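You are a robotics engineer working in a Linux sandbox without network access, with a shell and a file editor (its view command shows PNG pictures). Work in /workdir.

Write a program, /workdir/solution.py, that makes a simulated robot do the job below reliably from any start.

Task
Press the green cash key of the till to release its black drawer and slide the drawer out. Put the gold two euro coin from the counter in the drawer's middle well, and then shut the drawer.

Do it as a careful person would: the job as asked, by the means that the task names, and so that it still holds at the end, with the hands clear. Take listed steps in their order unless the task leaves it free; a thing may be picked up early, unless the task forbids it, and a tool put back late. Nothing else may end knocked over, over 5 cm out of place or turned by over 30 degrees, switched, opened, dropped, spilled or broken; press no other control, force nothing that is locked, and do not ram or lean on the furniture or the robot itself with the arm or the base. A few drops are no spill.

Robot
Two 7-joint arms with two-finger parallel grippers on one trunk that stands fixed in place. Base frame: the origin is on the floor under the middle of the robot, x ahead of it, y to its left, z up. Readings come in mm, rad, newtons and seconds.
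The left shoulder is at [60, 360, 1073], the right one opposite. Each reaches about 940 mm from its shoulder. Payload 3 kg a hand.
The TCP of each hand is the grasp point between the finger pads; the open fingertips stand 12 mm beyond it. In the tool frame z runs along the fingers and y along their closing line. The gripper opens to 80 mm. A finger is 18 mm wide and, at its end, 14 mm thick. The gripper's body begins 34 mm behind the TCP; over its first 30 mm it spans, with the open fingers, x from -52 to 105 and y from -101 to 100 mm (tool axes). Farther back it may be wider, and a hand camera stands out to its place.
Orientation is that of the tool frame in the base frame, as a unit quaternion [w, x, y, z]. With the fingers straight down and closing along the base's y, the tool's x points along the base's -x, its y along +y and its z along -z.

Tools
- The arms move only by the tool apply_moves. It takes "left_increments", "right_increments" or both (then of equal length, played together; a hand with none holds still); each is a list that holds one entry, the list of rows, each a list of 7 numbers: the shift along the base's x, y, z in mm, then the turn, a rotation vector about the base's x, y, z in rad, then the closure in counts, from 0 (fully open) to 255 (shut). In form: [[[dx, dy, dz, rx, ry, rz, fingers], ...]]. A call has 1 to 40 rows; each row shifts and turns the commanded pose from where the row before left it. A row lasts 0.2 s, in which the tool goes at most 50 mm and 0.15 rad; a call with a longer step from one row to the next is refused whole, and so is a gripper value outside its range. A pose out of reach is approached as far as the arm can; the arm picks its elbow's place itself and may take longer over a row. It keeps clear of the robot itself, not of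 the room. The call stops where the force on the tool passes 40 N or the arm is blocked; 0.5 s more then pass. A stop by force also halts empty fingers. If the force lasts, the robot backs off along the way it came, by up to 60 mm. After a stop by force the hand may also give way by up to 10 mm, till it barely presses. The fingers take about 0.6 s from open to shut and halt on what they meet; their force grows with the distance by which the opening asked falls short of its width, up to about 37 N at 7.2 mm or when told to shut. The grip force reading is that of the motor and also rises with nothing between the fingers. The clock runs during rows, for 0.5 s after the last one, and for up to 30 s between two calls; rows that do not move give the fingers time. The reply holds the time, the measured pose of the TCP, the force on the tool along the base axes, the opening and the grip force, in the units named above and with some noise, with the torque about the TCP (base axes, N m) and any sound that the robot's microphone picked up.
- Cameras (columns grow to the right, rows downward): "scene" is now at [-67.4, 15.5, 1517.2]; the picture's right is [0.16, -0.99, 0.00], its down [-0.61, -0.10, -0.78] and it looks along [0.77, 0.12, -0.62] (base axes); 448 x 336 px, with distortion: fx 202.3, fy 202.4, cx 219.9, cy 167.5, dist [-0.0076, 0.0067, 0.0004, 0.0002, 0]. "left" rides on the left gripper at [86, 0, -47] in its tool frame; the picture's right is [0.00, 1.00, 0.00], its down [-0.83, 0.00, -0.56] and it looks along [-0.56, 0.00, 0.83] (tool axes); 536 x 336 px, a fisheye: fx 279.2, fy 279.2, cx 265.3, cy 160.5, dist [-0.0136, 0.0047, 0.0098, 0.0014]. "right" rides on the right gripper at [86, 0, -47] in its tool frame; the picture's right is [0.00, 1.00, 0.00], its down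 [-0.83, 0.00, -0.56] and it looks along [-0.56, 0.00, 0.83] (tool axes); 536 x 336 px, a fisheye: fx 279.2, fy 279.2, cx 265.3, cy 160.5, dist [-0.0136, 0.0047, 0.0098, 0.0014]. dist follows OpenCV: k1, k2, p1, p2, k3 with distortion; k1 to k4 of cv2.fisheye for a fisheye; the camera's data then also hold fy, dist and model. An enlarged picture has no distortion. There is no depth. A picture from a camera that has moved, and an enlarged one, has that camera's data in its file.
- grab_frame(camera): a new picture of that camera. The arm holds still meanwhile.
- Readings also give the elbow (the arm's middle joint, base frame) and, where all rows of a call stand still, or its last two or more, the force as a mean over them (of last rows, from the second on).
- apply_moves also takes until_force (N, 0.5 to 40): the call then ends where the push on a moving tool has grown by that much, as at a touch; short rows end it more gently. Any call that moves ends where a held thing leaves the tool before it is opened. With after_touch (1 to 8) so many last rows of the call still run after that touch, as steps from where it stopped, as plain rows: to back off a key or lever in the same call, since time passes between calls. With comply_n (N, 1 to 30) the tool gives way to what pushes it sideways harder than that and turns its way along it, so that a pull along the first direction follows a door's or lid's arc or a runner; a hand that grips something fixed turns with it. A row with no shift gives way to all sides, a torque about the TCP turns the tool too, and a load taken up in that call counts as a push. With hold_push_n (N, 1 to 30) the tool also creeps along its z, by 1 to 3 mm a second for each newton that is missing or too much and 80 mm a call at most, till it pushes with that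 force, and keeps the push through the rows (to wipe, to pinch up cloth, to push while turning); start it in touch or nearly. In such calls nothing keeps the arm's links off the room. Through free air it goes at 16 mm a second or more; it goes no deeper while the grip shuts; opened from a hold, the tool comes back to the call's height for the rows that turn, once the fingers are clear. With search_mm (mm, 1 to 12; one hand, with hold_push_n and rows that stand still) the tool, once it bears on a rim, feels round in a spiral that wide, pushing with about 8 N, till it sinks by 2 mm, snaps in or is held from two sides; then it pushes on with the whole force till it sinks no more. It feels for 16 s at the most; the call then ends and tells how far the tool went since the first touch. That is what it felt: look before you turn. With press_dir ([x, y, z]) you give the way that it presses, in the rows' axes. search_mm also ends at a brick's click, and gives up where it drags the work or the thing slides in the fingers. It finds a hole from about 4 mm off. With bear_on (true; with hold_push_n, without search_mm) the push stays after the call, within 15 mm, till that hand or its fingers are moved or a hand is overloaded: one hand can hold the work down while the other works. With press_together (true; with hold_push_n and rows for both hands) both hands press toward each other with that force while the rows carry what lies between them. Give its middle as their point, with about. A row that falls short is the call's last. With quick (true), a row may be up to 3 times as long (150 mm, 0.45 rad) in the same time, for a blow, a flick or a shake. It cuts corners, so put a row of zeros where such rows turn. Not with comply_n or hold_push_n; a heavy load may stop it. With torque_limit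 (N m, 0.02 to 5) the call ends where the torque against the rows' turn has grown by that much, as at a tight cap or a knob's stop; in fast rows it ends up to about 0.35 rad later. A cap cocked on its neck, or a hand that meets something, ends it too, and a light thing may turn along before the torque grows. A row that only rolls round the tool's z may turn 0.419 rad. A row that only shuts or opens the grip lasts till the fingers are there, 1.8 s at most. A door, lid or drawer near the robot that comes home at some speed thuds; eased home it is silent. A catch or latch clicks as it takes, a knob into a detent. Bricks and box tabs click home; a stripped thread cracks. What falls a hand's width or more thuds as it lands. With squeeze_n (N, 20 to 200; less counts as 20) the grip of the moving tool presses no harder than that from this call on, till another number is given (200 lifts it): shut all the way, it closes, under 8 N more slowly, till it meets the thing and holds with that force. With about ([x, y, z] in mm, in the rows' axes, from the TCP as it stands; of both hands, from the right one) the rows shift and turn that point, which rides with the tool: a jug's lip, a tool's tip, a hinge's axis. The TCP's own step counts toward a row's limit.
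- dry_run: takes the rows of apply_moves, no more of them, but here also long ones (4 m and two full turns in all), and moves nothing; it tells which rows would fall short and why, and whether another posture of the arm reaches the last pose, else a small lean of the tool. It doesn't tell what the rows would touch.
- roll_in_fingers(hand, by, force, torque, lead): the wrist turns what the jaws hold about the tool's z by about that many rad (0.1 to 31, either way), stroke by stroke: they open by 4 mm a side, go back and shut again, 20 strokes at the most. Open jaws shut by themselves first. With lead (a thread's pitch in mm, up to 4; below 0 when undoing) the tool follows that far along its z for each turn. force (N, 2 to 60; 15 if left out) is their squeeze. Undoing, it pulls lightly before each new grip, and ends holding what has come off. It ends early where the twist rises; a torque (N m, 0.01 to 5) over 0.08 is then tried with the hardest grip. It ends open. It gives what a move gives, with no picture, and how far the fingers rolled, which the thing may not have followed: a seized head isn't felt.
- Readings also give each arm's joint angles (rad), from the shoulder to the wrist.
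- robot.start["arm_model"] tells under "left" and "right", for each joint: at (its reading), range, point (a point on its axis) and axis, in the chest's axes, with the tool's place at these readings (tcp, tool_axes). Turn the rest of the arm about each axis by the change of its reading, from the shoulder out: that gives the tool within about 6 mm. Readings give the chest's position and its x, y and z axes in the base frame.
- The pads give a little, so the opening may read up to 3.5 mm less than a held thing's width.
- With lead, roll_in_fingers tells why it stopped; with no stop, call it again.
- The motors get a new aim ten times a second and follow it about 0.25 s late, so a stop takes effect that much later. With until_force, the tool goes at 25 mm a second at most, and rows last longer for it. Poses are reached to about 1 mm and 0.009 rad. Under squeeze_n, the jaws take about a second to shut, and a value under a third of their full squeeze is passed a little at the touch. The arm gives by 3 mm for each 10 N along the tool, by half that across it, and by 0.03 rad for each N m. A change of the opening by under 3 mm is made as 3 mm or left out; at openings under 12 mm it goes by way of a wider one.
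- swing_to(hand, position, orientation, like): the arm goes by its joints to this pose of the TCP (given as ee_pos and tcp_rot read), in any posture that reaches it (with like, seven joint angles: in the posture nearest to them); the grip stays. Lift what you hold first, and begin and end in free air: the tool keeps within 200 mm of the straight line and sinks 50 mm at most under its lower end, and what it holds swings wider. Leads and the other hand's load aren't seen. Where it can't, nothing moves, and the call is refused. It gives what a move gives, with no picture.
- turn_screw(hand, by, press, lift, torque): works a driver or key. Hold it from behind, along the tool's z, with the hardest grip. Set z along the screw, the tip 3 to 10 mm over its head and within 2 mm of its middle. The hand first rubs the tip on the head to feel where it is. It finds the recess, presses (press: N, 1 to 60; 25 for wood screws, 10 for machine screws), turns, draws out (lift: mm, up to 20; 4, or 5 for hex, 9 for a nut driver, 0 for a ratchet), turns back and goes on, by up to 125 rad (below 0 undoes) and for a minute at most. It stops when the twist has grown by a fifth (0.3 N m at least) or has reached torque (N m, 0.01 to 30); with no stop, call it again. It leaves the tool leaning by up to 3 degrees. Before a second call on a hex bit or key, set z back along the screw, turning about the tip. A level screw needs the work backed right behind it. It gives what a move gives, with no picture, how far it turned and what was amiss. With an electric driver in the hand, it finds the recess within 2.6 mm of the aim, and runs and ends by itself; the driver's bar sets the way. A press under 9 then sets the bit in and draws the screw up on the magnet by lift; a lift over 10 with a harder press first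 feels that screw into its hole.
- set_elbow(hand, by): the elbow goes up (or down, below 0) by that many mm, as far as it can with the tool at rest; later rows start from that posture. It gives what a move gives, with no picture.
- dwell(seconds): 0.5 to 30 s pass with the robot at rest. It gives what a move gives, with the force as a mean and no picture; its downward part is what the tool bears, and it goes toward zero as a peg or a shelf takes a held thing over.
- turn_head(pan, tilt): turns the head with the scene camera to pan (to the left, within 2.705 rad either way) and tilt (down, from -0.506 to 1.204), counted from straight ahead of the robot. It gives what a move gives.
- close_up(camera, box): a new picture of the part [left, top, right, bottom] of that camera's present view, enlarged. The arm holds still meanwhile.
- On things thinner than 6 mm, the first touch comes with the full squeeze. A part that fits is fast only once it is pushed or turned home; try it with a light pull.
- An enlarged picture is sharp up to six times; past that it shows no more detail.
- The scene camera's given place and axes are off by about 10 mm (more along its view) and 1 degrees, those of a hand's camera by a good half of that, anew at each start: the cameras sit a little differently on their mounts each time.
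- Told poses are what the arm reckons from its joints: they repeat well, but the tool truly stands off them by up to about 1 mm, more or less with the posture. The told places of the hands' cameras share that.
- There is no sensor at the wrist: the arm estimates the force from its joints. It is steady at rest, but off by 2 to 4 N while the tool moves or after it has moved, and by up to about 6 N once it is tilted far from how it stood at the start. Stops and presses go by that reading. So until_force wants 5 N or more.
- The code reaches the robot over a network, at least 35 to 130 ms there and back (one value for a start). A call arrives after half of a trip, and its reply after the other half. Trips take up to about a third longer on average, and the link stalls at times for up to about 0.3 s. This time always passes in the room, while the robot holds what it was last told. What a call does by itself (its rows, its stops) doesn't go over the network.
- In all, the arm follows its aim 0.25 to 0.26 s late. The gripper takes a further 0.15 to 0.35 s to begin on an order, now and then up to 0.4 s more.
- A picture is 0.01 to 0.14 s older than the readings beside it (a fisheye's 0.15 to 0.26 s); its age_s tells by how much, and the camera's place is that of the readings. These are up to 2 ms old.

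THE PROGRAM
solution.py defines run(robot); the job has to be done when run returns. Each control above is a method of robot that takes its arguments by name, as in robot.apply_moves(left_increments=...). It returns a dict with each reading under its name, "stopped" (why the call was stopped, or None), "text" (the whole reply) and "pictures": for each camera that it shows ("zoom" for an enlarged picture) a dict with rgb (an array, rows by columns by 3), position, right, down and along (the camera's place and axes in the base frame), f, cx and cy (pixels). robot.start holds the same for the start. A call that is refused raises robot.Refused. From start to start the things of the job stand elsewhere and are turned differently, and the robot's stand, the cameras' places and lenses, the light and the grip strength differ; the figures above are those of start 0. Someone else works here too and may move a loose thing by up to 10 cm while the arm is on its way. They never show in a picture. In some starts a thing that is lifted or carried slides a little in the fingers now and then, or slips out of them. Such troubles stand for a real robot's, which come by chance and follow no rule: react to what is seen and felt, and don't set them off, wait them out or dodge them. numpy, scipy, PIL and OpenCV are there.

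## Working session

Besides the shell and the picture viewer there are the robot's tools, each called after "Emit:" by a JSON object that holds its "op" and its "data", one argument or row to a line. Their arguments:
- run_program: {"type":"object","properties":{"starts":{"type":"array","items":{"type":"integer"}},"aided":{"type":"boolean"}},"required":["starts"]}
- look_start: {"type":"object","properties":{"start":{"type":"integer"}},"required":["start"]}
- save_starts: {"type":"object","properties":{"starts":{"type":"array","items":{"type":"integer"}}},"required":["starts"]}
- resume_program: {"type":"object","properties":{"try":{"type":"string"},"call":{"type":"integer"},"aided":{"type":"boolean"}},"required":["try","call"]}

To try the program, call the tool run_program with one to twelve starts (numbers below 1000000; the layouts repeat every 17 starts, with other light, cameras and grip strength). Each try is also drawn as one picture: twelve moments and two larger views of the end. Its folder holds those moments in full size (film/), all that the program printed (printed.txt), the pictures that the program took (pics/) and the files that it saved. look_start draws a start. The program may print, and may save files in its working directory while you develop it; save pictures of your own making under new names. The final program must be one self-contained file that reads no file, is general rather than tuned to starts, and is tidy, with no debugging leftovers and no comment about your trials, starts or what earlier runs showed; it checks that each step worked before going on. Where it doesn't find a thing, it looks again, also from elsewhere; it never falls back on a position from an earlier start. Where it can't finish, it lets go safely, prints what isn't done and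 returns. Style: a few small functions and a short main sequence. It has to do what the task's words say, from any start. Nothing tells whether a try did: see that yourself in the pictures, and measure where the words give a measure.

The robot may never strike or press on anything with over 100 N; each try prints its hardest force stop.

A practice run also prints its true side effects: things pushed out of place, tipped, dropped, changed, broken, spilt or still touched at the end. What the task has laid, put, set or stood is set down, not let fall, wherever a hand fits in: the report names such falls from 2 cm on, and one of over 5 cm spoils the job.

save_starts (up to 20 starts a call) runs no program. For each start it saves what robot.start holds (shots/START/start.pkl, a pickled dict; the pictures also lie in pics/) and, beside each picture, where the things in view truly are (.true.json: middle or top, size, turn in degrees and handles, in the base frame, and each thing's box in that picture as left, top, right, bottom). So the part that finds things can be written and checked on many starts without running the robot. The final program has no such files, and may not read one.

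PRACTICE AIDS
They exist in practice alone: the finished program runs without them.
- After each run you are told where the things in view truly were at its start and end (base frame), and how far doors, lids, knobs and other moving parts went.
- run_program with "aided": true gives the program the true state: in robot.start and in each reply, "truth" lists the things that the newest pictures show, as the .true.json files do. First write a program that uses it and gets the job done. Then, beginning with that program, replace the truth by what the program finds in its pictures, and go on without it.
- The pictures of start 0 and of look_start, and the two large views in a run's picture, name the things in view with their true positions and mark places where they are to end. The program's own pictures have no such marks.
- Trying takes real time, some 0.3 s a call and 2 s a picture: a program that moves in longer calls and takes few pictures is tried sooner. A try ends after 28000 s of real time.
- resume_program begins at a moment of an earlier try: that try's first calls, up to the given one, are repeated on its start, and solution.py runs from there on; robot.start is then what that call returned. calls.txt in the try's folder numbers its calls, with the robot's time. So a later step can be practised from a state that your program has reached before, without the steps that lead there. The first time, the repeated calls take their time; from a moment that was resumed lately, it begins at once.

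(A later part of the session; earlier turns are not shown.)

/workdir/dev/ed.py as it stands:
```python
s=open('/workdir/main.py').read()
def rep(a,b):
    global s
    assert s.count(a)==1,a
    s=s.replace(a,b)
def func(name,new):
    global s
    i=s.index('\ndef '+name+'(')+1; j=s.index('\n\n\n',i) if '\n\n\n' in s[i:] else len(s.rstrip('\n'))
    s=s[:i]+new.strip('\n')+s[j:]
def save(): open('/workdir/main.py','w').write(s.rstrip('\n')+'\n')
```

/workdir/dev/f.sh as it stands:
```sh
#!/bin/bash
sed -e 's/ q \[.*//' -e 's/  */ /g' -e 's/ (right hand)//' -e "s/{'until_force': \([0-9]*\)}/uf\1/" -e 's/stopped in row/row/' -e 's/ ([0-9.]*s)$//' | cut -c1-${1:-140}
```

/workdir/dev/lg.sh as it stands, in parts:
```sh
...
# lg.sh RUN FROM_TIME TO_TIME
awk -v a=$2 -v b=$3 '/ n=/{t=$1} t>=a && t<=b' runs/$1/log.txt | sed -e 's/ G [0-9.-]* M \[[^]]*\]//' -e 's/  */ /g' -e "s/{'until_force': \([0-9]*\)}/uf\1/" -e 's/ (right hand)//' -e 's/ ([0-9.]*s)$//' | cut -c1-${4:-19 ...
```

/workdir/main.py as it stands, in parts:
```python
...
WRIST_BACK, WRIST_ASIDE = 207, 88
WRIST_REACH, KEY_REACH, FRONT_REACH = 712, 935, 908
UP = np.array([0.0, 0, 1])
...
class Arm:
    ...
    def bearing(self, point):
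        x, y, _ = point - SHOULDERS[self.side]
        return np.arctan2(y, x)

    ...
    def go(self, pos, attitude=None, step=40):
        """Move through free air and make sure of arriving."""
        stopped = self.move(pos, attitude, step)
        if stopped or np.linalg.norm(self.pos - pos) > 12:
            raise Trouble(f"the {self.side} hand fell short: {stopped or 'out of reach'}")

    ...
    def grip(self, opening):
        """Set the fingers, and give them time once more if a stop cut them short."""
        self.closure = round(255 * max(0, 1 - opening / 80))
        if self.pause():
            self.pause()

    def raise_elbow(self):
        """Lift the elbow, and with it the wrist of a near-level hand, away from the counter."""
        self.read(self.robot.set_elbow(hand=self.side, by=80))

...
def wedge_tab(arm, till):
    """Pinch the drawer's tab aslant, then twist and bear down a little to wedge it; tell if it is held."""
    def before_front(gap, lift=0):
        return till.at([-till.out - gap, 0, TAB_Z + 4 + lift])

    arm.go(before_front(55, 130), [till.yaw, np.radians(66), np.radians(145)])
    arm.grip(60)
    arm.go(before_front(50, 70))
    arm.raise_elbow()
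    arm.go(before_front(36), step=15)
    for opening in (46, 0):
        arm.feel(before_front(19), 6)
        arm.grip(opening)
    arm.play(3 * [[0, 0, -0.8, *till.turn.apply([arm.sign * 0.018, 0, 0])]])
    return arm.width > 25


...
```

Emit:
{"op": "resume_program", "data": {
  "try": "042_start6010",
  "call": 25
}}

```text
start 6010: the program ran to its end; ended at 52 s after 10 calls; force stops 0; side effects: none; picture: runs/043_start6010/film.png
truly, at the start (base frame, mm): cash key middle [851.0, 115.0, 994.0], slid to -0.0 (shut 0.0, open 4.0); cash drawer middle [862.0, 232.0, 884.0], slid to 0.0 (shut 0.0, open 220.0); two euro coin middle [324.0, 160.0, 851.0], turned -84.0 degrees; screw cap middle [515.0, 631.0, 1010.0], turned -84.0 degrees; card reader five key middle [475.0, 410.0, 881.0], slid to -0.0 (shut 0.0, open 2.0); card reader enter key middle [447.0, 386.0, 875.0], slid to -0.0 (shut 0.0, open 2.0); card reader cancel key middle [440.0, 418.0, 875.0], slid to -0.0 (shut 0.0, open 2.0); desk bell middle [315.0, 410.0, 881.0], turned -84.0 degrees; card reader middle [515.0, 420.0, 876.0], turned -76.0 degrees; bank card middle [389.0, 267.0, 850.0], turned -72.0 degrees
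truly, at the end (base frame, mm): cash key middle [851.0, 115.0, 994.0], slid to -0.0 (shut 0.0, open 4.0); cash drawer middle [862.0, 232.0, 884.0], slid to 0.0 (shut 0.0, open 220.0); two euro coin middle [324.0, 160.0, 851.0], turned -84.0 degrees; zero key middle [840.0, 230.0, 994.0], slid to -0.0 (shut 0.0, open 4.0); double zero key middle [843.0, 194.0, 994.0], slid to -0.0 (shut 0.0, open 4.0); till power switch middle [846.0, 321.0, 992.0], turned to -8.0 degrees (shut 8.0, open -8.0); one key middle [880.0, 234.0, 994.0], slid to -0.0 (shut 0.0, open 4.0); two key middle [883.0, 198.0, 994.0], slid to -0.0 (shut 0.0, open 4.0); card reader middle [515.0, 420.0, 876.0], turned -76.0 degrees; card reader five key middle [475.0, 410.0, 881.0], slid to -0.0 (shut 0.0, open 2.0); three key middle [887.0, 162.0, 994.0], slid to -0.0 (shut 0.0, open 4.0); card reader enter key middle [447.0, 386.0, 875.0], slid to -0.0 (shut 0.0, open 2.0); dip dish middle [424.0, 119.0, 865.0], turned -84.0 degrees; bank card middle [389.0, 267.0, 850.0], turned -72.0 degrees; card key middle [891.0, 118.0, 994.0], slid to -0.0 (shut 0.0, open 4.0); card reader cancel key middle [440.0, 418.0, 875.0], slid to -0.0 (shut 0.0, open 2.0)
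truly, parts that move: cash key slides from 0 (shut) to 4 (open) mm: -0 at the start, -0 to 3.7 on the way, -0 at the end; cash drawer slides from 0 (shut) to 220 (open) mm: 0 at the start, 0 to 0 on the way, 0 at the end; card reader five key slides from 0 (shut) to 2 (open) mm: -0 at the start, -0 to -0 on the way, -0 at the end; card reader enter key slides from 0 (shut) to 2 (open) mm: -0 at the start, -0 to -0 on the way, -0 at the end; card reader cancel key slides from 0 (shut) to 2 (open) mm: -0 at the start, -0 to -0 on the way, -0 at the end; double zero key slides from 0 (shut) to 4 (open) mm: -0 at the start, -0 to -0 on the way, -0 at the end; zero key slides from 0 (shut) to 4 (open) mm: -0 at the start, -0 to -0 on the way, -0 at the end; two key slides from 0 (shut) to 4 (open) mm: -0 at the start, -0 to -0 on the way, -0 at the end
```

```bash
cd /workdir && sed -e 's/ w .* q / q /' -e 's/  */ /g' $(ls -d runs/* | tail -1)/log.txt | cut -c1-120
```

```text
 38.6 l n=15 [-54.8 0.2 219.7] q [ 1.4 0.4 -1.1 2.1 -1.3 0.7 -0.5] el [ 153. 228. 1357.]
 39.6 l n=2 [-69.9 -0.2 159.7] q [ 1.4 0.5 -1.1 2.1 -1.3 0.6 -0.3] el [ 160. 201. 1340.]
 elbow None [ 1.1 0.3 -0.8 2.1 -1.4 0.8 -0.3] [ 178. 244. 1355.] [-70.1 0. 159.8]
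 42.1 l n=3 [-59.8 -0.2 149.9] q [ 1.1 0.3 -0.8 2.2 -1.9 0.5 -0.1] el [ 183. 258. 1358.]
 43.5 l n=3 [-50.4 0. 139.4] q [ 0.9 0.3 -0.7 2.1 -2.5 0.3 0.3] el [ 199. 265. 1353.]
 elbow None [ 0.7 0.3 -0.4 2.1 -2.4 0.4 0.2] [ 204. 293. 1358.] [-50.3 0.5 139.5]
 46.3 l n=5 [-35.4 -0.6 80.6] q [ 0.6 0.4 -0.4 2.1 -2.5 0.5 0.3] el [ 240. 272. 1331.]
 48.1 l n=6 [-125.1 0.7 79.9] q [ 0.7 0.2 -0.4 2.4 -2.5 0.6 0.3] el [ 188. 294. 1366.]
 49.2 l n=3 [-145.3 0.2 180.2] q [ 0.7 -0.1 -0.4 2.4 -2.3 0.5 -0. ] el [ 119. 350. 1394.]
 51.6 l n=9 [-129.8 19.7 215.2] q [ 0.7 -0.1 -0.5 2.4 -0.6 0.4 -2.3] el [ 110. 368. 1396.]
```

```bash
cd /workdir && PYTHONPATH=dev python - <<'E'
from ed import *
rep('''    arm.go(before_front(55, 130), [till.yaw, np.radians(66), np.radians(145)])
    arm.grip(60)
    arm.go(before_front(50, 70))
    arm.raise_elbow()
''','''    # The hand is levelled while turned outward, so that the wrist bends the way in which it has room.
    turned_out = arm.bearing(before_front(0)) + arm.sign * 0.85
    for heading, lift in ((turned_out, 130), (till.yaw, 70)):
        arm.go(before_front(55, lift), [heading, np.radians(66), np.radians(145)])
        arm.raise_elbow()
    arm.grip(60)
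''')
save()
E
sed -e 's/FRONT_REACH = 712, 935, 908/FRONT_REACH = 712, 935, 800/' main.py | cat - dev/trace.py > solution.py
```

```text
(no output)
```

Emit:
{"op": "run_program", "data": {
  "starts": [6010,116,7]
}}

```text
start 6010: the program ran to its end; ended at 143 s after 93 calls; force stops 1, the hardest at 40 N; side effects: none; picture: runs/044_start6010/film.png
truly, at the start (base frame, mm): cash key middle [851.0, 115.0, 994.0], slid to -0.0 (shut 0.0, open 4.0); cash drawer middle [862.0, 232.0, 884.0], slid to 0.0 (shut 0.0, open 220.0); two euro coin middle [324.0, 160.0, 851.0], turned -84.0 degrees; screw cap middle [515.0, 631.0, 1010.0], turned -84.0 degrees; card reader five key middle [475.0, 410.0, 881.0], slid to -0.0 (shut 0.0, open 2.0); card reader enter key middle [447.0, 386.0, 875.0], slid to -0.0 (shut 0.0, open 2.0); card reader cancel key middle [440.0, 418.0, 875.0], slid to -0.0 (shut 0.0, open 2.0); desk bell middle [315.0, 410.0, 881.0], turned -84.0 degrees; card reader middle [515.0, 420.0, 876.0], turned -76.0 degrees; bank card middle [389.0, 267.0, 850.0], turned -72.0 degrees
truly, at the end (base frame, mm): cash key middle [851.0, 115.0, 994.0], slid to -0.0 (shut 0.0, open 4.0); cash drawer middle [862.0, 232.0, 884.0], slid to -0.0 (shut 0.0, open 220.0); till power switch middle [846.0, 321.0, 992.0], turned to -8.0 degrees (shut 8.0, open -8.0); zero key middle [840.0, 230.0, 994.0], slid to -0.0 (shut 0.0, open 4.0); double zero key middle [843.0, 194.0, 994.0], slid to -0.0 (shut 0.0, open 4.0); one key middle [880.0, 234.0, 994.0], slid to -0.0 (shut 0.0, open 4.0); two key middle [883.0, 198.0, 994.0], slid to -0.0 (shut 0.0, open 4.0); four key middle [919.0, 238.0, 994.0], slid to -0.0 (shut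 0.0, open 4.0); three key middle [887.0, 162.0, 994.0], slid to -0.0 (shut 0.0, open 4.0); card reader middle [515.0, 420.0, 876.0], turned -76.0 degrees; five key middle [923.0, 202.0, 994.0], slid to -0.0 (shut 0.0, open 4.0); card key middle [891.0, 118.0, 994.0], slid to -0.0 (shut 0.0, open 4.0); six key middle [926.0, 166.0, 994.0], slid to -0.0 (shut 0.0, open 4.0); card reader five key middle [475.0, 410.0, 881.0], slid to -0.0 (shut 0.0, open 2.0); seven key middle [959.0, 242.0, 994.0], slid to -0.0 (shut 0.0, open 4.0); eight key middle [963.0, 206.0, 994.0], slid to -0.0 (shut 0.0, open 4.0)
truly, parts that move: cash key slides from 0 (shut) to 4 (open) mm: -0 at the start, -0 to 3.7 on the way, -0 at the end; cash drawer slides from 0 (shut) to 220 (open) mm: 0 at the start, 0 to 216.1 on the way, -0 at the end; card reader five key slides from 0 (shut) to 2 (open) mm: -0 at the start, -0 to -0 on the way, -0 at the end; card reader enter key slides from 0 (shut) to 2 (open) mm: -0 at the start, -0 to -0 on the way, -0 at the end; card reader cancel key slides from 0 (shut) to 2 (open) mm: -0 at the start, -0 to -0 on the way, -0 at the end; double zero key slides from 0 (shut) to 4 (open) mm: -0 at the start, -0 to -0 on the way, -0 at the end; zero key slides from 0 (shut) to 4 (open) mm: -0 at the start, -0 to -0 on the way, -0 at the end; two key slides from 0 (shut) to 4 (open) mm: -0 at the start, -0 to -0 on the way, -0 at the end
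Done: the coin lies in the middle well and the drawer is shut.

start 116: the program ran to its end; ended at 161 s after 105 calls; force stops 0; side effects: none; picture: runs/044_start116/film.png
truly, at the start (base frame, mm): cash key middle [870.0, -38.0, 994.0], slid to -0.0 (shut 0.0, open 4.0); cash drawer middle [905.0, 75.0, 884.0], slid to 0.0 (shut 0.0, open 220.0); two euro coin middle [364.0, 117.0, 851.0], turned -97.0 degrees; screw cap middle [649.0, 537.0, 1010.0], turned -97.0 degrees; drum tap middle [969.0, 384.0, 1160.0], turned to 0.0 degrees (shut 0.0, open 90.0); card reader five key middle [564.0, 330.0, 881.0], slid to -0.0 (shut 0.0, open 2.0); card reader enter key middle [532.0, 313.0, 875.0], slid to -0.0 (shut 0.0, open 2.0); card reader middle [605.0, 331.0, 876.0], turned -89.0 degrees; card reader cancel key middle [531.0, 346.0, 875.0], slid to -0.0 (shut 0.0, open 2.0); screw cap middle [679.0, 625.0, 1010.0], turned -97.0 degrees; card key middle [910.0, -42.0, 994.0], slid to -0.0 (shut 0.0, open 4.0); empty refill bottle middle [649.0, 537.0, 932.0], turned -97.0 degrees
truly, at the end (base frame, mm): cash key middle [870.0, -38.0, 994.0], slid to -0.0 (shut 0.0, open 4.0); cash drawer middle [905.0, 75.0, 884.0], slid to -0.0 (shut 0.0, open 220.0); zero key middle [883.0, 78.0, 994.0], slid to -0.0 (shut 0.0, open 4.0); double zero key middle [879.0, 42.0, 994.0], slid to -0.0 (shut 0.0, open 4.0); till power switch middle [909.0, 165.0, 992.0], turned to -8.0 degrees (shut 8.0, open -8.0); one key middle [923.0, 73.0, 994.0], slid to -0.0 (shut 0.0, open 4.0); two key middle [919.0, 37.0, 994.0], slid to -0.0 (shut 0.0, open 4.0); three key middle [915.0, 2.0, 994.0], slid to -0.0 (shut 0.0, open 4.0); four key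 middle [963.0, 69.0, 994.0], slid to -0.0 (shut 0.0, open 4.0); card key middle [910.0, -42.0, 994.0], slid to -0.0 (shut 0.0, open 4.0); five key middle [959.0, 33.0, 994.0], slid to -0.0 (shut 0.0, open 4.0); six key middle [954.0, -3.0, 994.0], slid to -0.0 (shut 0.0, open 4.0); plus key middle [949.0, -47.0, 994.0], slid to -0.0 (shut 0.0, open 4.0); seven key middle [1002.0, 64.0, 994.0], slid to -0.0 (shut 0.0, open 4.0); eight key middle [998.0, 28.0, 994.0], slid to -0.0 (shut 0.0, open 4.0); nine key middle [994.0, -7.0, 994.0], slid to -0.0 (shut 0.0, open 4.0)
truly, parts that move: cash key slides from 0 (shut) to 4 (open) mm: -0 at the start, -0 to 3.9 on the way, -0 at the end; cash drawer slides from 0 (shut) to 220 (open) mm: 0 at the start, 0 to 214.9 on the way, -0 at the end; drum tap turns from 0 (shut) to 90 (open) degrees: 0 at the start, 0 to 0 on the way, 0 at the end; card reader five key slides from 0 (shut) to 2 (open) mm: -0 at the start, -0 to -0 on the way, -0 at the end; card reader enter key slides from 0 (shut) to 2 (open) mm: -0 at the start, -0 to -0 on the way, -0 at the end; card reader cancel key slides from 0 (shut) to 2 (open) mm: -0 at the start, -0 to -0 on the way, -0 at the end; card key slides from 0 (shut) to 4 (open) mm: -0 at the start, -0 to -0 on the way, -0 at the end; double zero key slides from 0 (shut) to 4 (open) mm: -0 at the start, -0 to -0 on the way, -0 at the end
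Done: the coin lies in the middle well and the drawer is shut.

start 7: the program ran to its end; ended at 157 s after 105 calls; force stops 0; side effects: none; picture: runs/044_start7/film.png
truly, at the start (base frame, mm): cash key middle [884.0, 9.0, 994.0], slid to -0.0 (shut 0.0, open 4.0); cash drawer middle [892.0, 126.0, 884.0], slid to 0.0 (shut 0.0, open 220.0); two euro coin middle [356.0, 41.0, 851.0], turned -83.0 degrees; screw cap middle [535.0, 516.0, 1010.0], turned -83.0 degrees; screw cap middle [544.0, 608.0, 1010.0], turned -83.0 degrees; drum tap middle [881.0, 442.0, 1160.0], turned to 0.0 degrees (shut 0.0, open 90.0); card reader five key middle [501.0, 294.0, 881.0], slid to -0.0 (shut 0.0, open 2.0); card reader cancel key middle [465.0, 302.0, 875.0], slid to -0.0 (shut 0.0, open 2.0); card reader enter key middle [474.0, 270.0, 875.0], slid to -0.0 (shut 0.0, open 2.0); card reader middle [541.0, 305.0, 876.0], turned -75.0 degrees; empty refill bottle middle [535.0, 516.0, 932.0], turned -83.0 degrees
truly, at the end (base frame, mm): cash key middle [884.0, 9.0, 994.0], slid to -0.0 (shut 0.0, open 4.0); cash drawer middle [892.0, 126.0, 884.0], slid to -0.0 (shut 0.0, open 220.0); zero key middle [870.0, 124.0, 994.0], slid to -0.0 (shut 0.0, open 4.0); double zero key middle [874.0, 88.0, 994.0], slid to -0.0 (shut 0.0, open 4.0); till power switch middle [874.0, 215.0, 992.0], turned to -8.0 degrees (shut 8.0, open -8.0); one key middle [910.0, 129.0, 994.0], slid to -0.0 (shut 0.0, open 4.0); two key middle [914.0, 93.0, 994.0], slid to -0.0 (shut 0.0, open 4.0); three key middle [918.0, 57.0, 994.0], slid to -0.0 (shut 0.0, open 4.0); four key middle [949.0, 133.0, 994.0], slid to -0.0 (shut 0.0, open 4.0); card key middle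 [924.0, 13.0, 994.0], slid to -0.0 (shut 0.0, open 4.0); five key middle [954.0, 98.0, 994.0], slid to -0.0 (shut 0.0, open 4.0); six key middle [958.0, 62.0, 994.0], slid to -0.0 (shut 0.0, open 4.0); plus key middle [963.0, 18.0, 994.0], slid to -0.0 (shut 0.0, open 4.0); seven key middle [989.0, 138.0, 994.0], slid to -0.0 (shut 0.0, open 4.0); eight key middle [993.0, 103.0, 994.0], slid to -0.0 (shut 0.0, open 4.0); nine key middle [998.0, 67.0, 994.0], slid to -0.0 (shut 0.0, open 4.0)
truly, parts that move: cash key slides from 0 (shut) to 4 (open) mm: -0 at the start, -0 to 3.9 on the way, -0 at the end; cash drawer slides from 0 (shut) to 220 (open) mm: 0 at the start, 0 to 215.2 on the way, -0 at the end; drum tap turns from 0 (shut) to 90 (open) degrees: 0 at the start, 0 to 0 on the way, 0 at the end; card reader five key slides from 0 (shut) to 2 (open) mm: -0 at the start, -0 to -0 on the way, -0 at the end; card reader cancel key slides from 0 (shut) to 2 (open) mm: -0 at the start, -0 to -0 on the way, -0 at the end; card reader enter key slides from 0 (shut) to 2 (open) mm: -0 at the start, -0 to -0 on the way, -0 at the end; double zero key slides from 0 (shut) to 4 (open) mm: -0 at the start, -0 to -0 on the way, -0 at the end; card key slides from 0 (shut) to 4 (open) mm: -0 at the start, -0 to -0 on the way, -0 at the end
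Done: the coin lies in the middle well and the drawer is shut.
```

```bash
cd /workdir && cp main.py dev/main_v9.py; grep -B3 -A2 "passed its limit" runs/044_start6010/log.txt | dev/f.sh 170; for s in 6010 116 7; do grep -A3 "= wedge_tab" runs/044_start$s/log.txt | sed -e 's/ F .* q / q /' -e 's/  */ /g'|cut -c1-110; grep -A6 "> coin_in_well" runs/044_start$s/log.txt | grep "^="; done; cat dev/mont.py; ls runs/044_start*/pics/*left.png | awk -F/ '{a[$2]=b[$2]; b[$2]=$0} END{for(k in a) print a[k]}' > /tmp/l; python dev/mont.py /tmp/m.png 3 0.8 $(cat /tmp/l)
```

```text
 99.0 l n=4 [-422.1 -18.9 19.5] w 41.7 F [-0.9, 0.0, 1.9] uf10 G 0.1 M [-0.1 -0.1 -0. ]
 100.9 l n=8 [-422. -19.1 12.1] w 41.7 F [0.7, 0.2, 1.9] uf6 row 6 (left hand): touch G 0.0 M [0. 0.1 0. ]
 101.7 l n=1 [-422. -19.3 12.1] w 41.7 F [-0.7, 0.7, 4.5] G 0.0 M [-0.1 0. 0. ]
 102.7 l n=1 [-422.1 -19.6 12.1] w 28.5 F [0.0, -0.1, 0.1] row 1 (left hand): the force on the tool passed its limit at 40 N (the readings G 0.1 M [ 0. -0. 0.1]
 103.5 l n=1 [-422.1 -19.6 12.2] w 28.5 F [-0.1, 0.0, 0.1] G 0.2 M [ 0. -0. 0.1]
 104.7 l n=1 [-422.1 -19.6 12.2] w 24.2 F [0.1, 0.0, 0.1] G 25.2 M [0. 0. 0.]
= wedge_tab True (0.0s)
 61.2 l n=10 [-36.7 0.2 69.6] w 39.8 q [ 0.7 0.5 -0.5 2.1 -2.5 0.5 0.4] el [ 241. 256. 1324.]
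 63.8 l n=10 [-118.3 0.3 69.9] w 39.8 q [ 0.8 0.3 -0.5 2.3 -2.5 0.6 0.4] el [ 193. 273. 1358.]
 64.8 l n=1 [-119.4 0.4 67.9] w 60.1 q [ 0.8 0.3 -0.5 2.3 -2.5 0.6 0.3] el [ 194. 271. 1358.]
= find_coin [596.9, 208.8, 864.2] (0.0s)
= coin_in_well True (0.0s)
= wedge_tab True (0.0s)
 80.3 l n=10 [-38.8 1. 69.6] w 38.7 q [ 0.5 0.6 -0.2 1.8 -2.5 0.4 0.3] el [ 279. 249. 1288.]
 82.9 l n=10 [-120.4 1.9 69.9] w 38.7 q [ 0.6 0.4 -0.1 2.1 -2.6 0.5 0.3] el [ 234. 261. 1331.]
 84.1 l n=1 [-121.6 -0.5 67.4] w 59.7 q [ 0.6 0.4 -0.2 2.1 -2.5 0.5 0.2] el [ 233. 257. 1330.]
= find_coin [645.3, 103.0, 863.9] (0.0s)
= coin_in_well True (0.0s)
= wedge_tab True (0.0s)
 76.9 l n=10 [-38.6 0.2 69.3] w 37.8 q [ 0.7 0.6 -0.3 1.8 -2.1 0.5 0.1] el [ 261. 230. 1295.]
 79.4 l n=10 [-119.3 0.9 69.4] w 37.8 q [ 0.8 0.4 -0.3 2.1 -2.1 0.6 0.1] el [ 219. 238. 1331.]
 80.6 l n=1 [-120.8 -0.1 67.4] w 59.9 q [ 0.8 0.4 -0.3 2.1 -2.1 0.6 0. ] el [ 219. 235. 1330.]
= find_coin [630.1, 91.2, 864.7] (0.0s)
= coin_in_well True (0.0s)
import sys,cv2,numpy as np
out,cols,scale=sys.argv[1],int(sys.argv[2]),float(sys.argv[3])
ims=[]
for f in sys.argv[4:]:
    im=cv2.imread(f); im=cv2.resize(im,None,fx=scale,fy=scale,interpolation=cv2.INTER_CUBIC if scale>1 else cv2.INTER_AREA)
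    cv2.putText(im,'/'.join(f.replace('runs/','').replace('pics/','').split('/')[-2:])[:-4],(4,14),0,0.45,(0,255,255),1); ims.append(im)
H=max(i.shape[0] for i in ims);W=max(i.shape[1] for i in ims)
ims=[cv2.copyMakeBorder(i,0,H-i.shape[0],0,W-i.shape[1],0) for i in ims]
while len(ims)%cols: ims.append(ims[0]*0)
cv2.imwrite(out,np.vstack([np.hstack(ims[i:i+cols]) for i in range(0,len(ims),cols)]))
```

View /tmp/m.png

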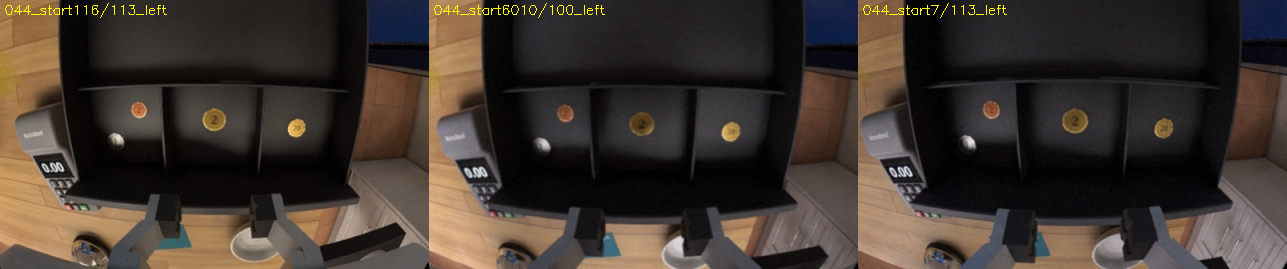

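```bash
cd /workdir && wc -l main.py && sed -n 1,340p main.py
```

```text
651 main.py
"""Open the till with its cash key, put the two euro coin in the middle well, shut the drawer.

Lengths are in mm. The till's frame has its origin on the counter under the middle of the shut
drawer's front; x runs into the till, y to its left and z up. A tool attitude is given as
(heading, tilt from straight down, roll), where roll pi puts the hand camera on the far side.
"""
import itertools

import cv2
import numpy as np
from scipy import ndimage
from scipy.optimize import least_squares
from scipy.signal import fftconvolve, find_peaks
from scipy.spatial.transform import Rotation as Rot

# The till's shape. The coloured keys run green, blue, yellow, red from the front.
KEYS = np.array([[98.0 + 40 * i, -116, 144] for i in range(4)])
KEY_HUES = [(140, 40), (220, 25), (48, 16), (0, 18)]
KEY_SIZE, KEY_TOP = 28, 148
TAB_DEPTH, TAB_Z = 18, 66
FRONT_TOP, FRONT_HALF = 94, 160
WELL, WELL_HALF = np.array([64.0, 0, 14]), 46
TAB_PULL, FULL_PULL = 100, 212
COIN_RADIUS, COIN_THICK = 12.9, 2.2

# The robot's shape.
SHOULDERS = {"left": np.array([60.0, 360, 1073]), "right": np.array([60.0, -360, 1073])}
TIP, FINGER_HALF = 12, 9
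HAND_OUTLINE = np.array([[x, side * y, 0] for x, y in ((110, 25), (35, 105), (-55, 105)) for side in (1, -1)])
WRIST_BACK, WRIST_ASIDE = 207, 88
WRIST_REACH, KEY_REACH, FRONT_REACH = 712, 935, 908
UP = np.array([0.0, 0, 1])

# Where the hand looks from: (back, aside, above, tilt, roll) from the cash key; (x, y) in the till's frame.
KEY_VIEWS = [(190, 0, 190, 0.3, 0), (70, 60, 130, 0.6, 1.6), (60, 0, 170, 0.85, 2.7),
             (20, 0, 85, 0.85, np.pi), (110, 0, 130, 1.0, np.pi), (60, 40, 110, 0.7, 2.1),
             (120, 70, 140, 0.45, 1.0), (150, 0, 150, 0.3, 0.3)]
COUNTER_VIEWS = [(-400, 0), (-280, 0), (-400, 150), (-280, 150), (-400, -120)]

# The hand's way over the drawer's front, as (x from that front, z).
ARC = [(-135, 50), (-104, 73), (-72, 97), (-40, 119), (-3, 120), (34, 119), (56, 97), (70, 70)]


class Trouble(Exception):
    """A step did not work."""


class Missed(Trouble):
    """The coin is not in the fingers and has to be looked for again."""


class Till:
    """The till's place in the base frame and how far its drawer stands out."""

    def __init__(self, pose):
        self.pose, self.yaw, self.out = np.array(pose), pose[3], 0.0
        self.turn = Rot.from_euler("z", self.yaw)

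    @property
    def wide_open(self):
        return self.out > FULL_PULL - 12

    def at(self, point):
        return self.pose[:3] + self.turn.apply(point)

    def local(self, point):
        return (point - self.pose[:3]) @ self.turn.as_matrix()

    def covers(self, points, margin=0):
        """Which points lie, seen from above, within the outline of the till and its drawer."""
        x, y, _ = np.moveaxis(self.local(points), -1, 0)
        return (x > -self.out - margin) & (np.abs(y) < FRONT_HALF + margin)


class Arm:
    """One arm with its hand camera."""

    def __init__(self, robot, side):
        self.robot, self.side, self.sign = robot, side, 1 if side == "left" else -1
        self.attitude, self.mount = np.zeros(3), np.zeros(6)
        self.closure, self.has_coin = 0, False
        self.read(robot.start)

    def read(self, reply):
        self.pos = np.array(reply[self.side + "_ee_pos"], float)
        self.rot = Rot.from_quat(np.roll(reply[self.side + "_tcp_rot"], -1))
        self.width = reply[self.side + "_gripper_width"]
        self.clicked = "click" in str(reply.get("heard"))
        if self.has_coin and self.width < COIN_RADIUS:
            self.has_coin = False
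            raise Missed("the coin slipped out of the fingers")
        return reply["stopped"]

    def rotation(self, attitude):
        heading, tilt, roll = attitude
        return Rot.from_euler("ZYZ", [heading, np.pi - tilt, self.sign * roll])

    def bearing(self, point):
        x, y, _ = point - SHOULDERS[self.side]
        return np.arctan2(y, x)

    def distance(self, point):
        return np.linalg.norm((point - SHOULDERS[self.side])[:2])

    def overreach(self, till):
        """By how much the cash key or the drawer's front lies too far from the shoulder."""
        return max(self.distance(till.at(KEYS[0])) - KEY_REACH, self.distance(till.pose[:3]) - FRONT_REACH)

    def within_reach(self, pos, attitude):
        """pos, drawn toward the shoulder as far as it takes to keep the elbow bent."""
        fingers = self.rotation(attitude).apply(UP)
        wrist = pos - WRIST_BACK * fingers - SHOULDERS[self.side]
        across = wrist - (wrist @ fingers) * fingers
        wrist -= WRIST_ASIDE * across / np.linalg.norm(across)
        return pos - wrist * max(0, 1 - WRIST_REACH / np.linalg.norm(wrist))

    def play(self, steps, **options):
        rows = [[*map(float, step), self.closure] for step in steps]
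        return self.read(self.robot.apply_moves(**{self.side + "_increments": [rows]}, **options))

    def move(self, pos, attitude=None, step=40, **options):
        """Go along a straight line; return what stopped the move, or None."""
        begin = self.attitude
        change = np.zeros(3) if attitude is None else attitude - begin
        slack = (self.rotation(begin).inv() * self.rot).as_rotvec()
        shift = self.within_reach(pos, begin + change) - self.pos
        turn = np.abs(change).sum() + np.linalg.norm(slack)
        count = int(min(40, 1 + max(np.linalg.norm(shift) / step, turn / 0.14)))
        parts = np.linspace(0, 1, count + 1)
        path = [self.rotation(begin + t * change) * Rot.from_rotvec((1 - t) * slack) for t in parts]
        self.attitude = begin + change
        stopped = self.play([[*shift / count, *(b * a.inv()).as_rotvec()]
                             for a, b in zip(path, path[1:])], **options)
        if "left the tool" in str(stopped):
            return self.move(pos, None, step, **options)
        return stopped

    def go(self, pos, attitude=None, step=40):
        """Move through free air and make sure of arriving."""
        stopped = self.move(pos, attitude, step)
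        if stopped or np.linalg.norm(self.pos - pos) > 12:
            raise Trouble(f"the {self.side} hand fell short: {stopped or 'out of reach'}")

    def follow(self, points):
        """Pass through closely spaced points in one movement."""
        shifts = np.diff([self.pos, *points], axis=0)
        stopped = self.play(np.pad(shifts, ((0, 0), (0, 3))))
        if stopped:
            self.pause()
            raise Trouble(f"the {self.side} hand fell short: {stopped}")

    def pause(self):
        return self.play(np.zeros((1, 6)))

    def feel(self, pos, force):
        """Creep toward pos; tell whether something was met with that force."""
        return bool(self.move(pos, step=2, until_force=force))

    def lower(self, pos):
        """Go slowly where something may be in the way; tell whether the way was free."""
        return not self.move(pos, step=5, until_force=10) and np.linalg.norm(self.pos - pos) < 6

    def grip(self, opening):
        """Set the fingers, and give them time once more if a stop cut them short."""
        self.closure = round(255 * max(0, 1 - opening / 80))
        if self.pause():
            self.pause()

    def raise_elbow(self):
        """Lift the elbow, and with it the wrist of a near-level hand, away from the counter."""
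        self.read(self.robot.set_elbow(hand=self.side, by=80))

    def snap(self):
        self.pause()
        return self.robot.grab_frame(camera=self.side)["pictures"][self.side]

    def look(self):
        return remount(self.snap(), self.mount)


# ---------------------------------------------------------------- seeing

def axes(pic):
    return np.array([pic["right"], pic["down"], pic["along"]])


def remount(pic, mount):
    """The picture with its camera shifted and turned on its mount."""
    right, down, along = Rot.from_rotvec(mount[3:]).as_matrix() @ axes(pic)
    position = pic["position"] + mount[:3] @ axes(pic)
    return dict(pic, position=position, right=right, down=down, along=along)


def project(pic, points):
    """Pixels of base-frame points in a fisheye or an enlarged picture."""
    x, y, z = np.moveaxis((points - pic["position"]) @ axes(pic).T, -1, 0)
    if pic.get("model") == "fisheye":
        radius = np.hypot(x, y) + 1e-9
        angle = np.arctan2(radius, z)
        scale = angle * np.polyval([*pic["dist"][::-1], 1], angle ** 2) / radius
    else:
        scale = 1 / z
    return np.stack([pic["cx"] + pic["f"] * x * scale,
                     pic["cy"] + pic.get("fy", pic["f"]) * y * scale], -1)


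def plan_view(pic, centre, half, yaw=0.0, cell=1.0):
    """The level plane round centre seen from above: colours, where they are known, and places."""
    ticks = np.arange(-half, half + cell / 2, cell)
    grid = np.stack(np.meshgrid(ticks, ticks, [0], indexing="ij"), -1)[:, :, 0]
    places = centre + grid @ Rot.from_euler("z", yaw).as_matrix().T
    pixels = project(pic, places).astype(np.float32)
    seen = ((pixels >= 1) & (pixels <= np.array(pic["rgb"].shape[1::-1]) - 2)).all(-1)
    rgb = cv2.remap(pic["rgb"].astype(np.float32) / 255, pixels, None, cv2.INTER_LINEAR)
    return rgb, seen, places


def coloured(rgb, hue, spread, saturation):
    h, s, v = cv2.split(cv2.cvtColor(cv2.GaussianBlur(rgb, (0, 0), 0.8), cv2.COLOR_RGB2HSV))
    return (np.abs((h - hue + 180) % 360 - 180) < spread) & (s > saturation) & (v > 0.1)


def wooden(rgb):
    """Where a view that shows mostly counter shows its bare wood, in shade or glare too."""
    warmth = cv2.GaussianBlur(rgb[..., 0] - rgb[..., 2], (0, 0), 1.0)
    return warmth > 0.45 * np.median(warmth)


def key_blobs(rgb, seen, places, hue):
    """The middles of the key-sized patches of one colour."""
    labels, count = ndimage.label(ndimage.binary_fill_holes(coloured(rgb, *hue, 0.35)))
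    cell = np.linalg.norm(places[0, 1] - places[0, 0])
    sizes = np.bincount(labels.ravel()) * (cell / KEY_SIZE) ** 2
    cut = set(labels[~seen])
    return [places[labels == i].mean(0) for i in range(1, count + 1)
            if 0.25 < sizes[i] < 4 and i not in cut]


def find_keys(pic, centre, half):
    """The pixels of the four coloured keys and the till's pose that they suggest, or None."""
    view = plan_view(pic, centre, half, cell=half / 250)
    greens, blues, yellows, reds = (key_blobs(*view, hue) for hue in KEY_HUES)
    length, best, found = np.linalg.norm(KEYS[3] - KEYS[0]), 0.06, None
    for green, red in itertools.product(greens, reds):
        span = np.linalg.norm(red - green)
        if not 0.6 < span / length < 1.6:
            continue
        for blue, yellow in itertools.product(blues, yellows):
            row = np.array([green, blue, yellow, red])
            misfit = np.abs(row - np.linspace(green, red, 4)).max() / span
            if misfit < best:
                yaw = np.arctan2(*(red - green)[1::-1])
                key = pic["position"] + (green - pic["position"]) * length / span
                origin = key - Rot.from_euler("z", yaw).apply(KEYS[0])
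                best, found = misfit, (project(pic, row), Till([*origin, yaw]))
    return found


def fit_till(sightings, till):
    """The till's pose and the camera's mounting error that explain all sightings of the keys."""
    def misses(x):
        keys = Till(x[:4]).at(KEYS)
        pixels = [project(remount(pic, x[4:]), keys) - seen for pic, seen in sightings]
        return np.r_[np.ravel(pixels) / 0.5, x[4:] / [6, 6, 10, 0.01, 0.01, 0.01]]

    fit = least_squares(misses, np.r_[till.pose, np.zeros(6)], loss="soft_l1", x_scale="jac")
    return Till(fit.x[:4]), fit.x[4:], np.sqrt(np.mean(fit.fun ** 2))


def disc_scores(rgb):
    """For each cell of a plan view, how clearly a coin's rim runs round it on plain ground."""
    r, g, b = cv2.split(np.log(cv2.GaussianBlur(rgb, (0, 0), 1.0) + 0.03))
    dx, dy = np.gradient(np.dstack([g, 5 * (r - g), 2 * (g - b)]), axis=(0, 1))
    edges = ((dx + 1j * dy) ** 2).sum(-1) / ((dx ** 2 + dy ** 2).sum(-1) + 0.04 ** 2)
    x, y = np.mgrid[-26:27, -26:27]
    rim = np.exp(-((np.hypot(x, y) - COIN_RADIUS) / 1.2) ** 2)
    ground = np.abs(np.hypot(x, y) - 22) < 4
    along_rim = fftconvolve(edges, rim / rim.sum() * np.exp(-2j * np.arctan2(y, x)), "same").real
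    return along_rim - 0.8 * fftconvolve(np.abs(edges), ground / ground.sum(), "same")


def find_coin(pic, centre, half, wanted=None):
    """The foot of the coin on the level plane within half of centre, or None."""
    rgb, seen, places = plan_view(pic, centre + COIN_THICK * UP, half + 30)
    scores = disc_scores(rgb) * ndimage.minimum_filter(seen, 33)
    scores *= np.abs(places - centre).max(-1) <= half
    if wanted:
        scores *= wanted(rgb, places)
    best = np.unravel_index(scores.argmax(), scores.shape)
    return places[best] - COIN_THICK * UP if scores[best] > 0.3 else None


def drawer_out(pic, till):
    """How far the drawer stands out, from where the wood gives way to its black front, or None."""
    rgb, seen, places = plan_view(pic, till.at([-110, 100, FRONT_TOP]), 150, till.yaw)
    beside_tab = slice(115, 186)
    warmth = np.median(rgb[:, beside_tab] @ [1, 0, -0.8], axis=1)
    edge = np.convolve(warmth, np.r_[-np.ones(6), np.ones(6)] / 6, "same")
    edge *= ndimage.minimum_filter(seen[:, beside_tab].all(1), 15, mode="constant")
    rows, _ = find_peaks(edge, height=max(0.08, 0.55 * edge.max()), distance=16)
    return -till.local(places[rows[-1], 150])[0] if len(rows) else None


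# ---------------------------------------------------------------- the till

def overviews(robot):
    """Pictures of the room ahead, each with the spot at about key height that it is aimed at."""
    for pan, tilt in itertools.product((0, 0.3, -0.3, 0.6, -0.6), (0.5, 0.7)):
        robot.turn_head(pan=pan, tilt=tilt)
        yield robot.close_up(camera="scene", box=[150, 112, 298, 223])["pictures"]["zoom"]
        if pan == 0:
            for side in SHOULDERS:
                yield robot.grab_frame(camera=side)["pictures"][side]


def spot_till(robot):
    """The till's rough place, from its row of coloured keys."""
    for pic in overviews(robot):
        reach = (1000 - pic["position"][2]) / pic["along"][2]
        found = find_keys(pic, pic["position"] + reach * pic["along"], 450)
        if found:
            return found[1]
    raise Trouble("the till was not found")


def survey(arm, till):
    """Measure the till and calibrate the hand camera from four views of the keys."""
    sightings = []
    for back, aside, above, tilt, roll in KEY_VIEWS:
        key = till.at(KEYS[0])
        heading = arm.bearing(key)
        offset = Rot.from_euler("z", heading).apply([-back, arm.sign * aside, above])
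        arm.move(key + offset, [heading, tilt, roll])
        pic = arm.snap()
        found = find_keys(pic, till.at(KEYS.mean(0)), 200)
        if found:
            sightings.append((pic, found[0]))
            till, arm.mount, misfit = fit_till(sightings, found[1])
            if len(sightings) >= 4 and misfit < 3:
                return till
```

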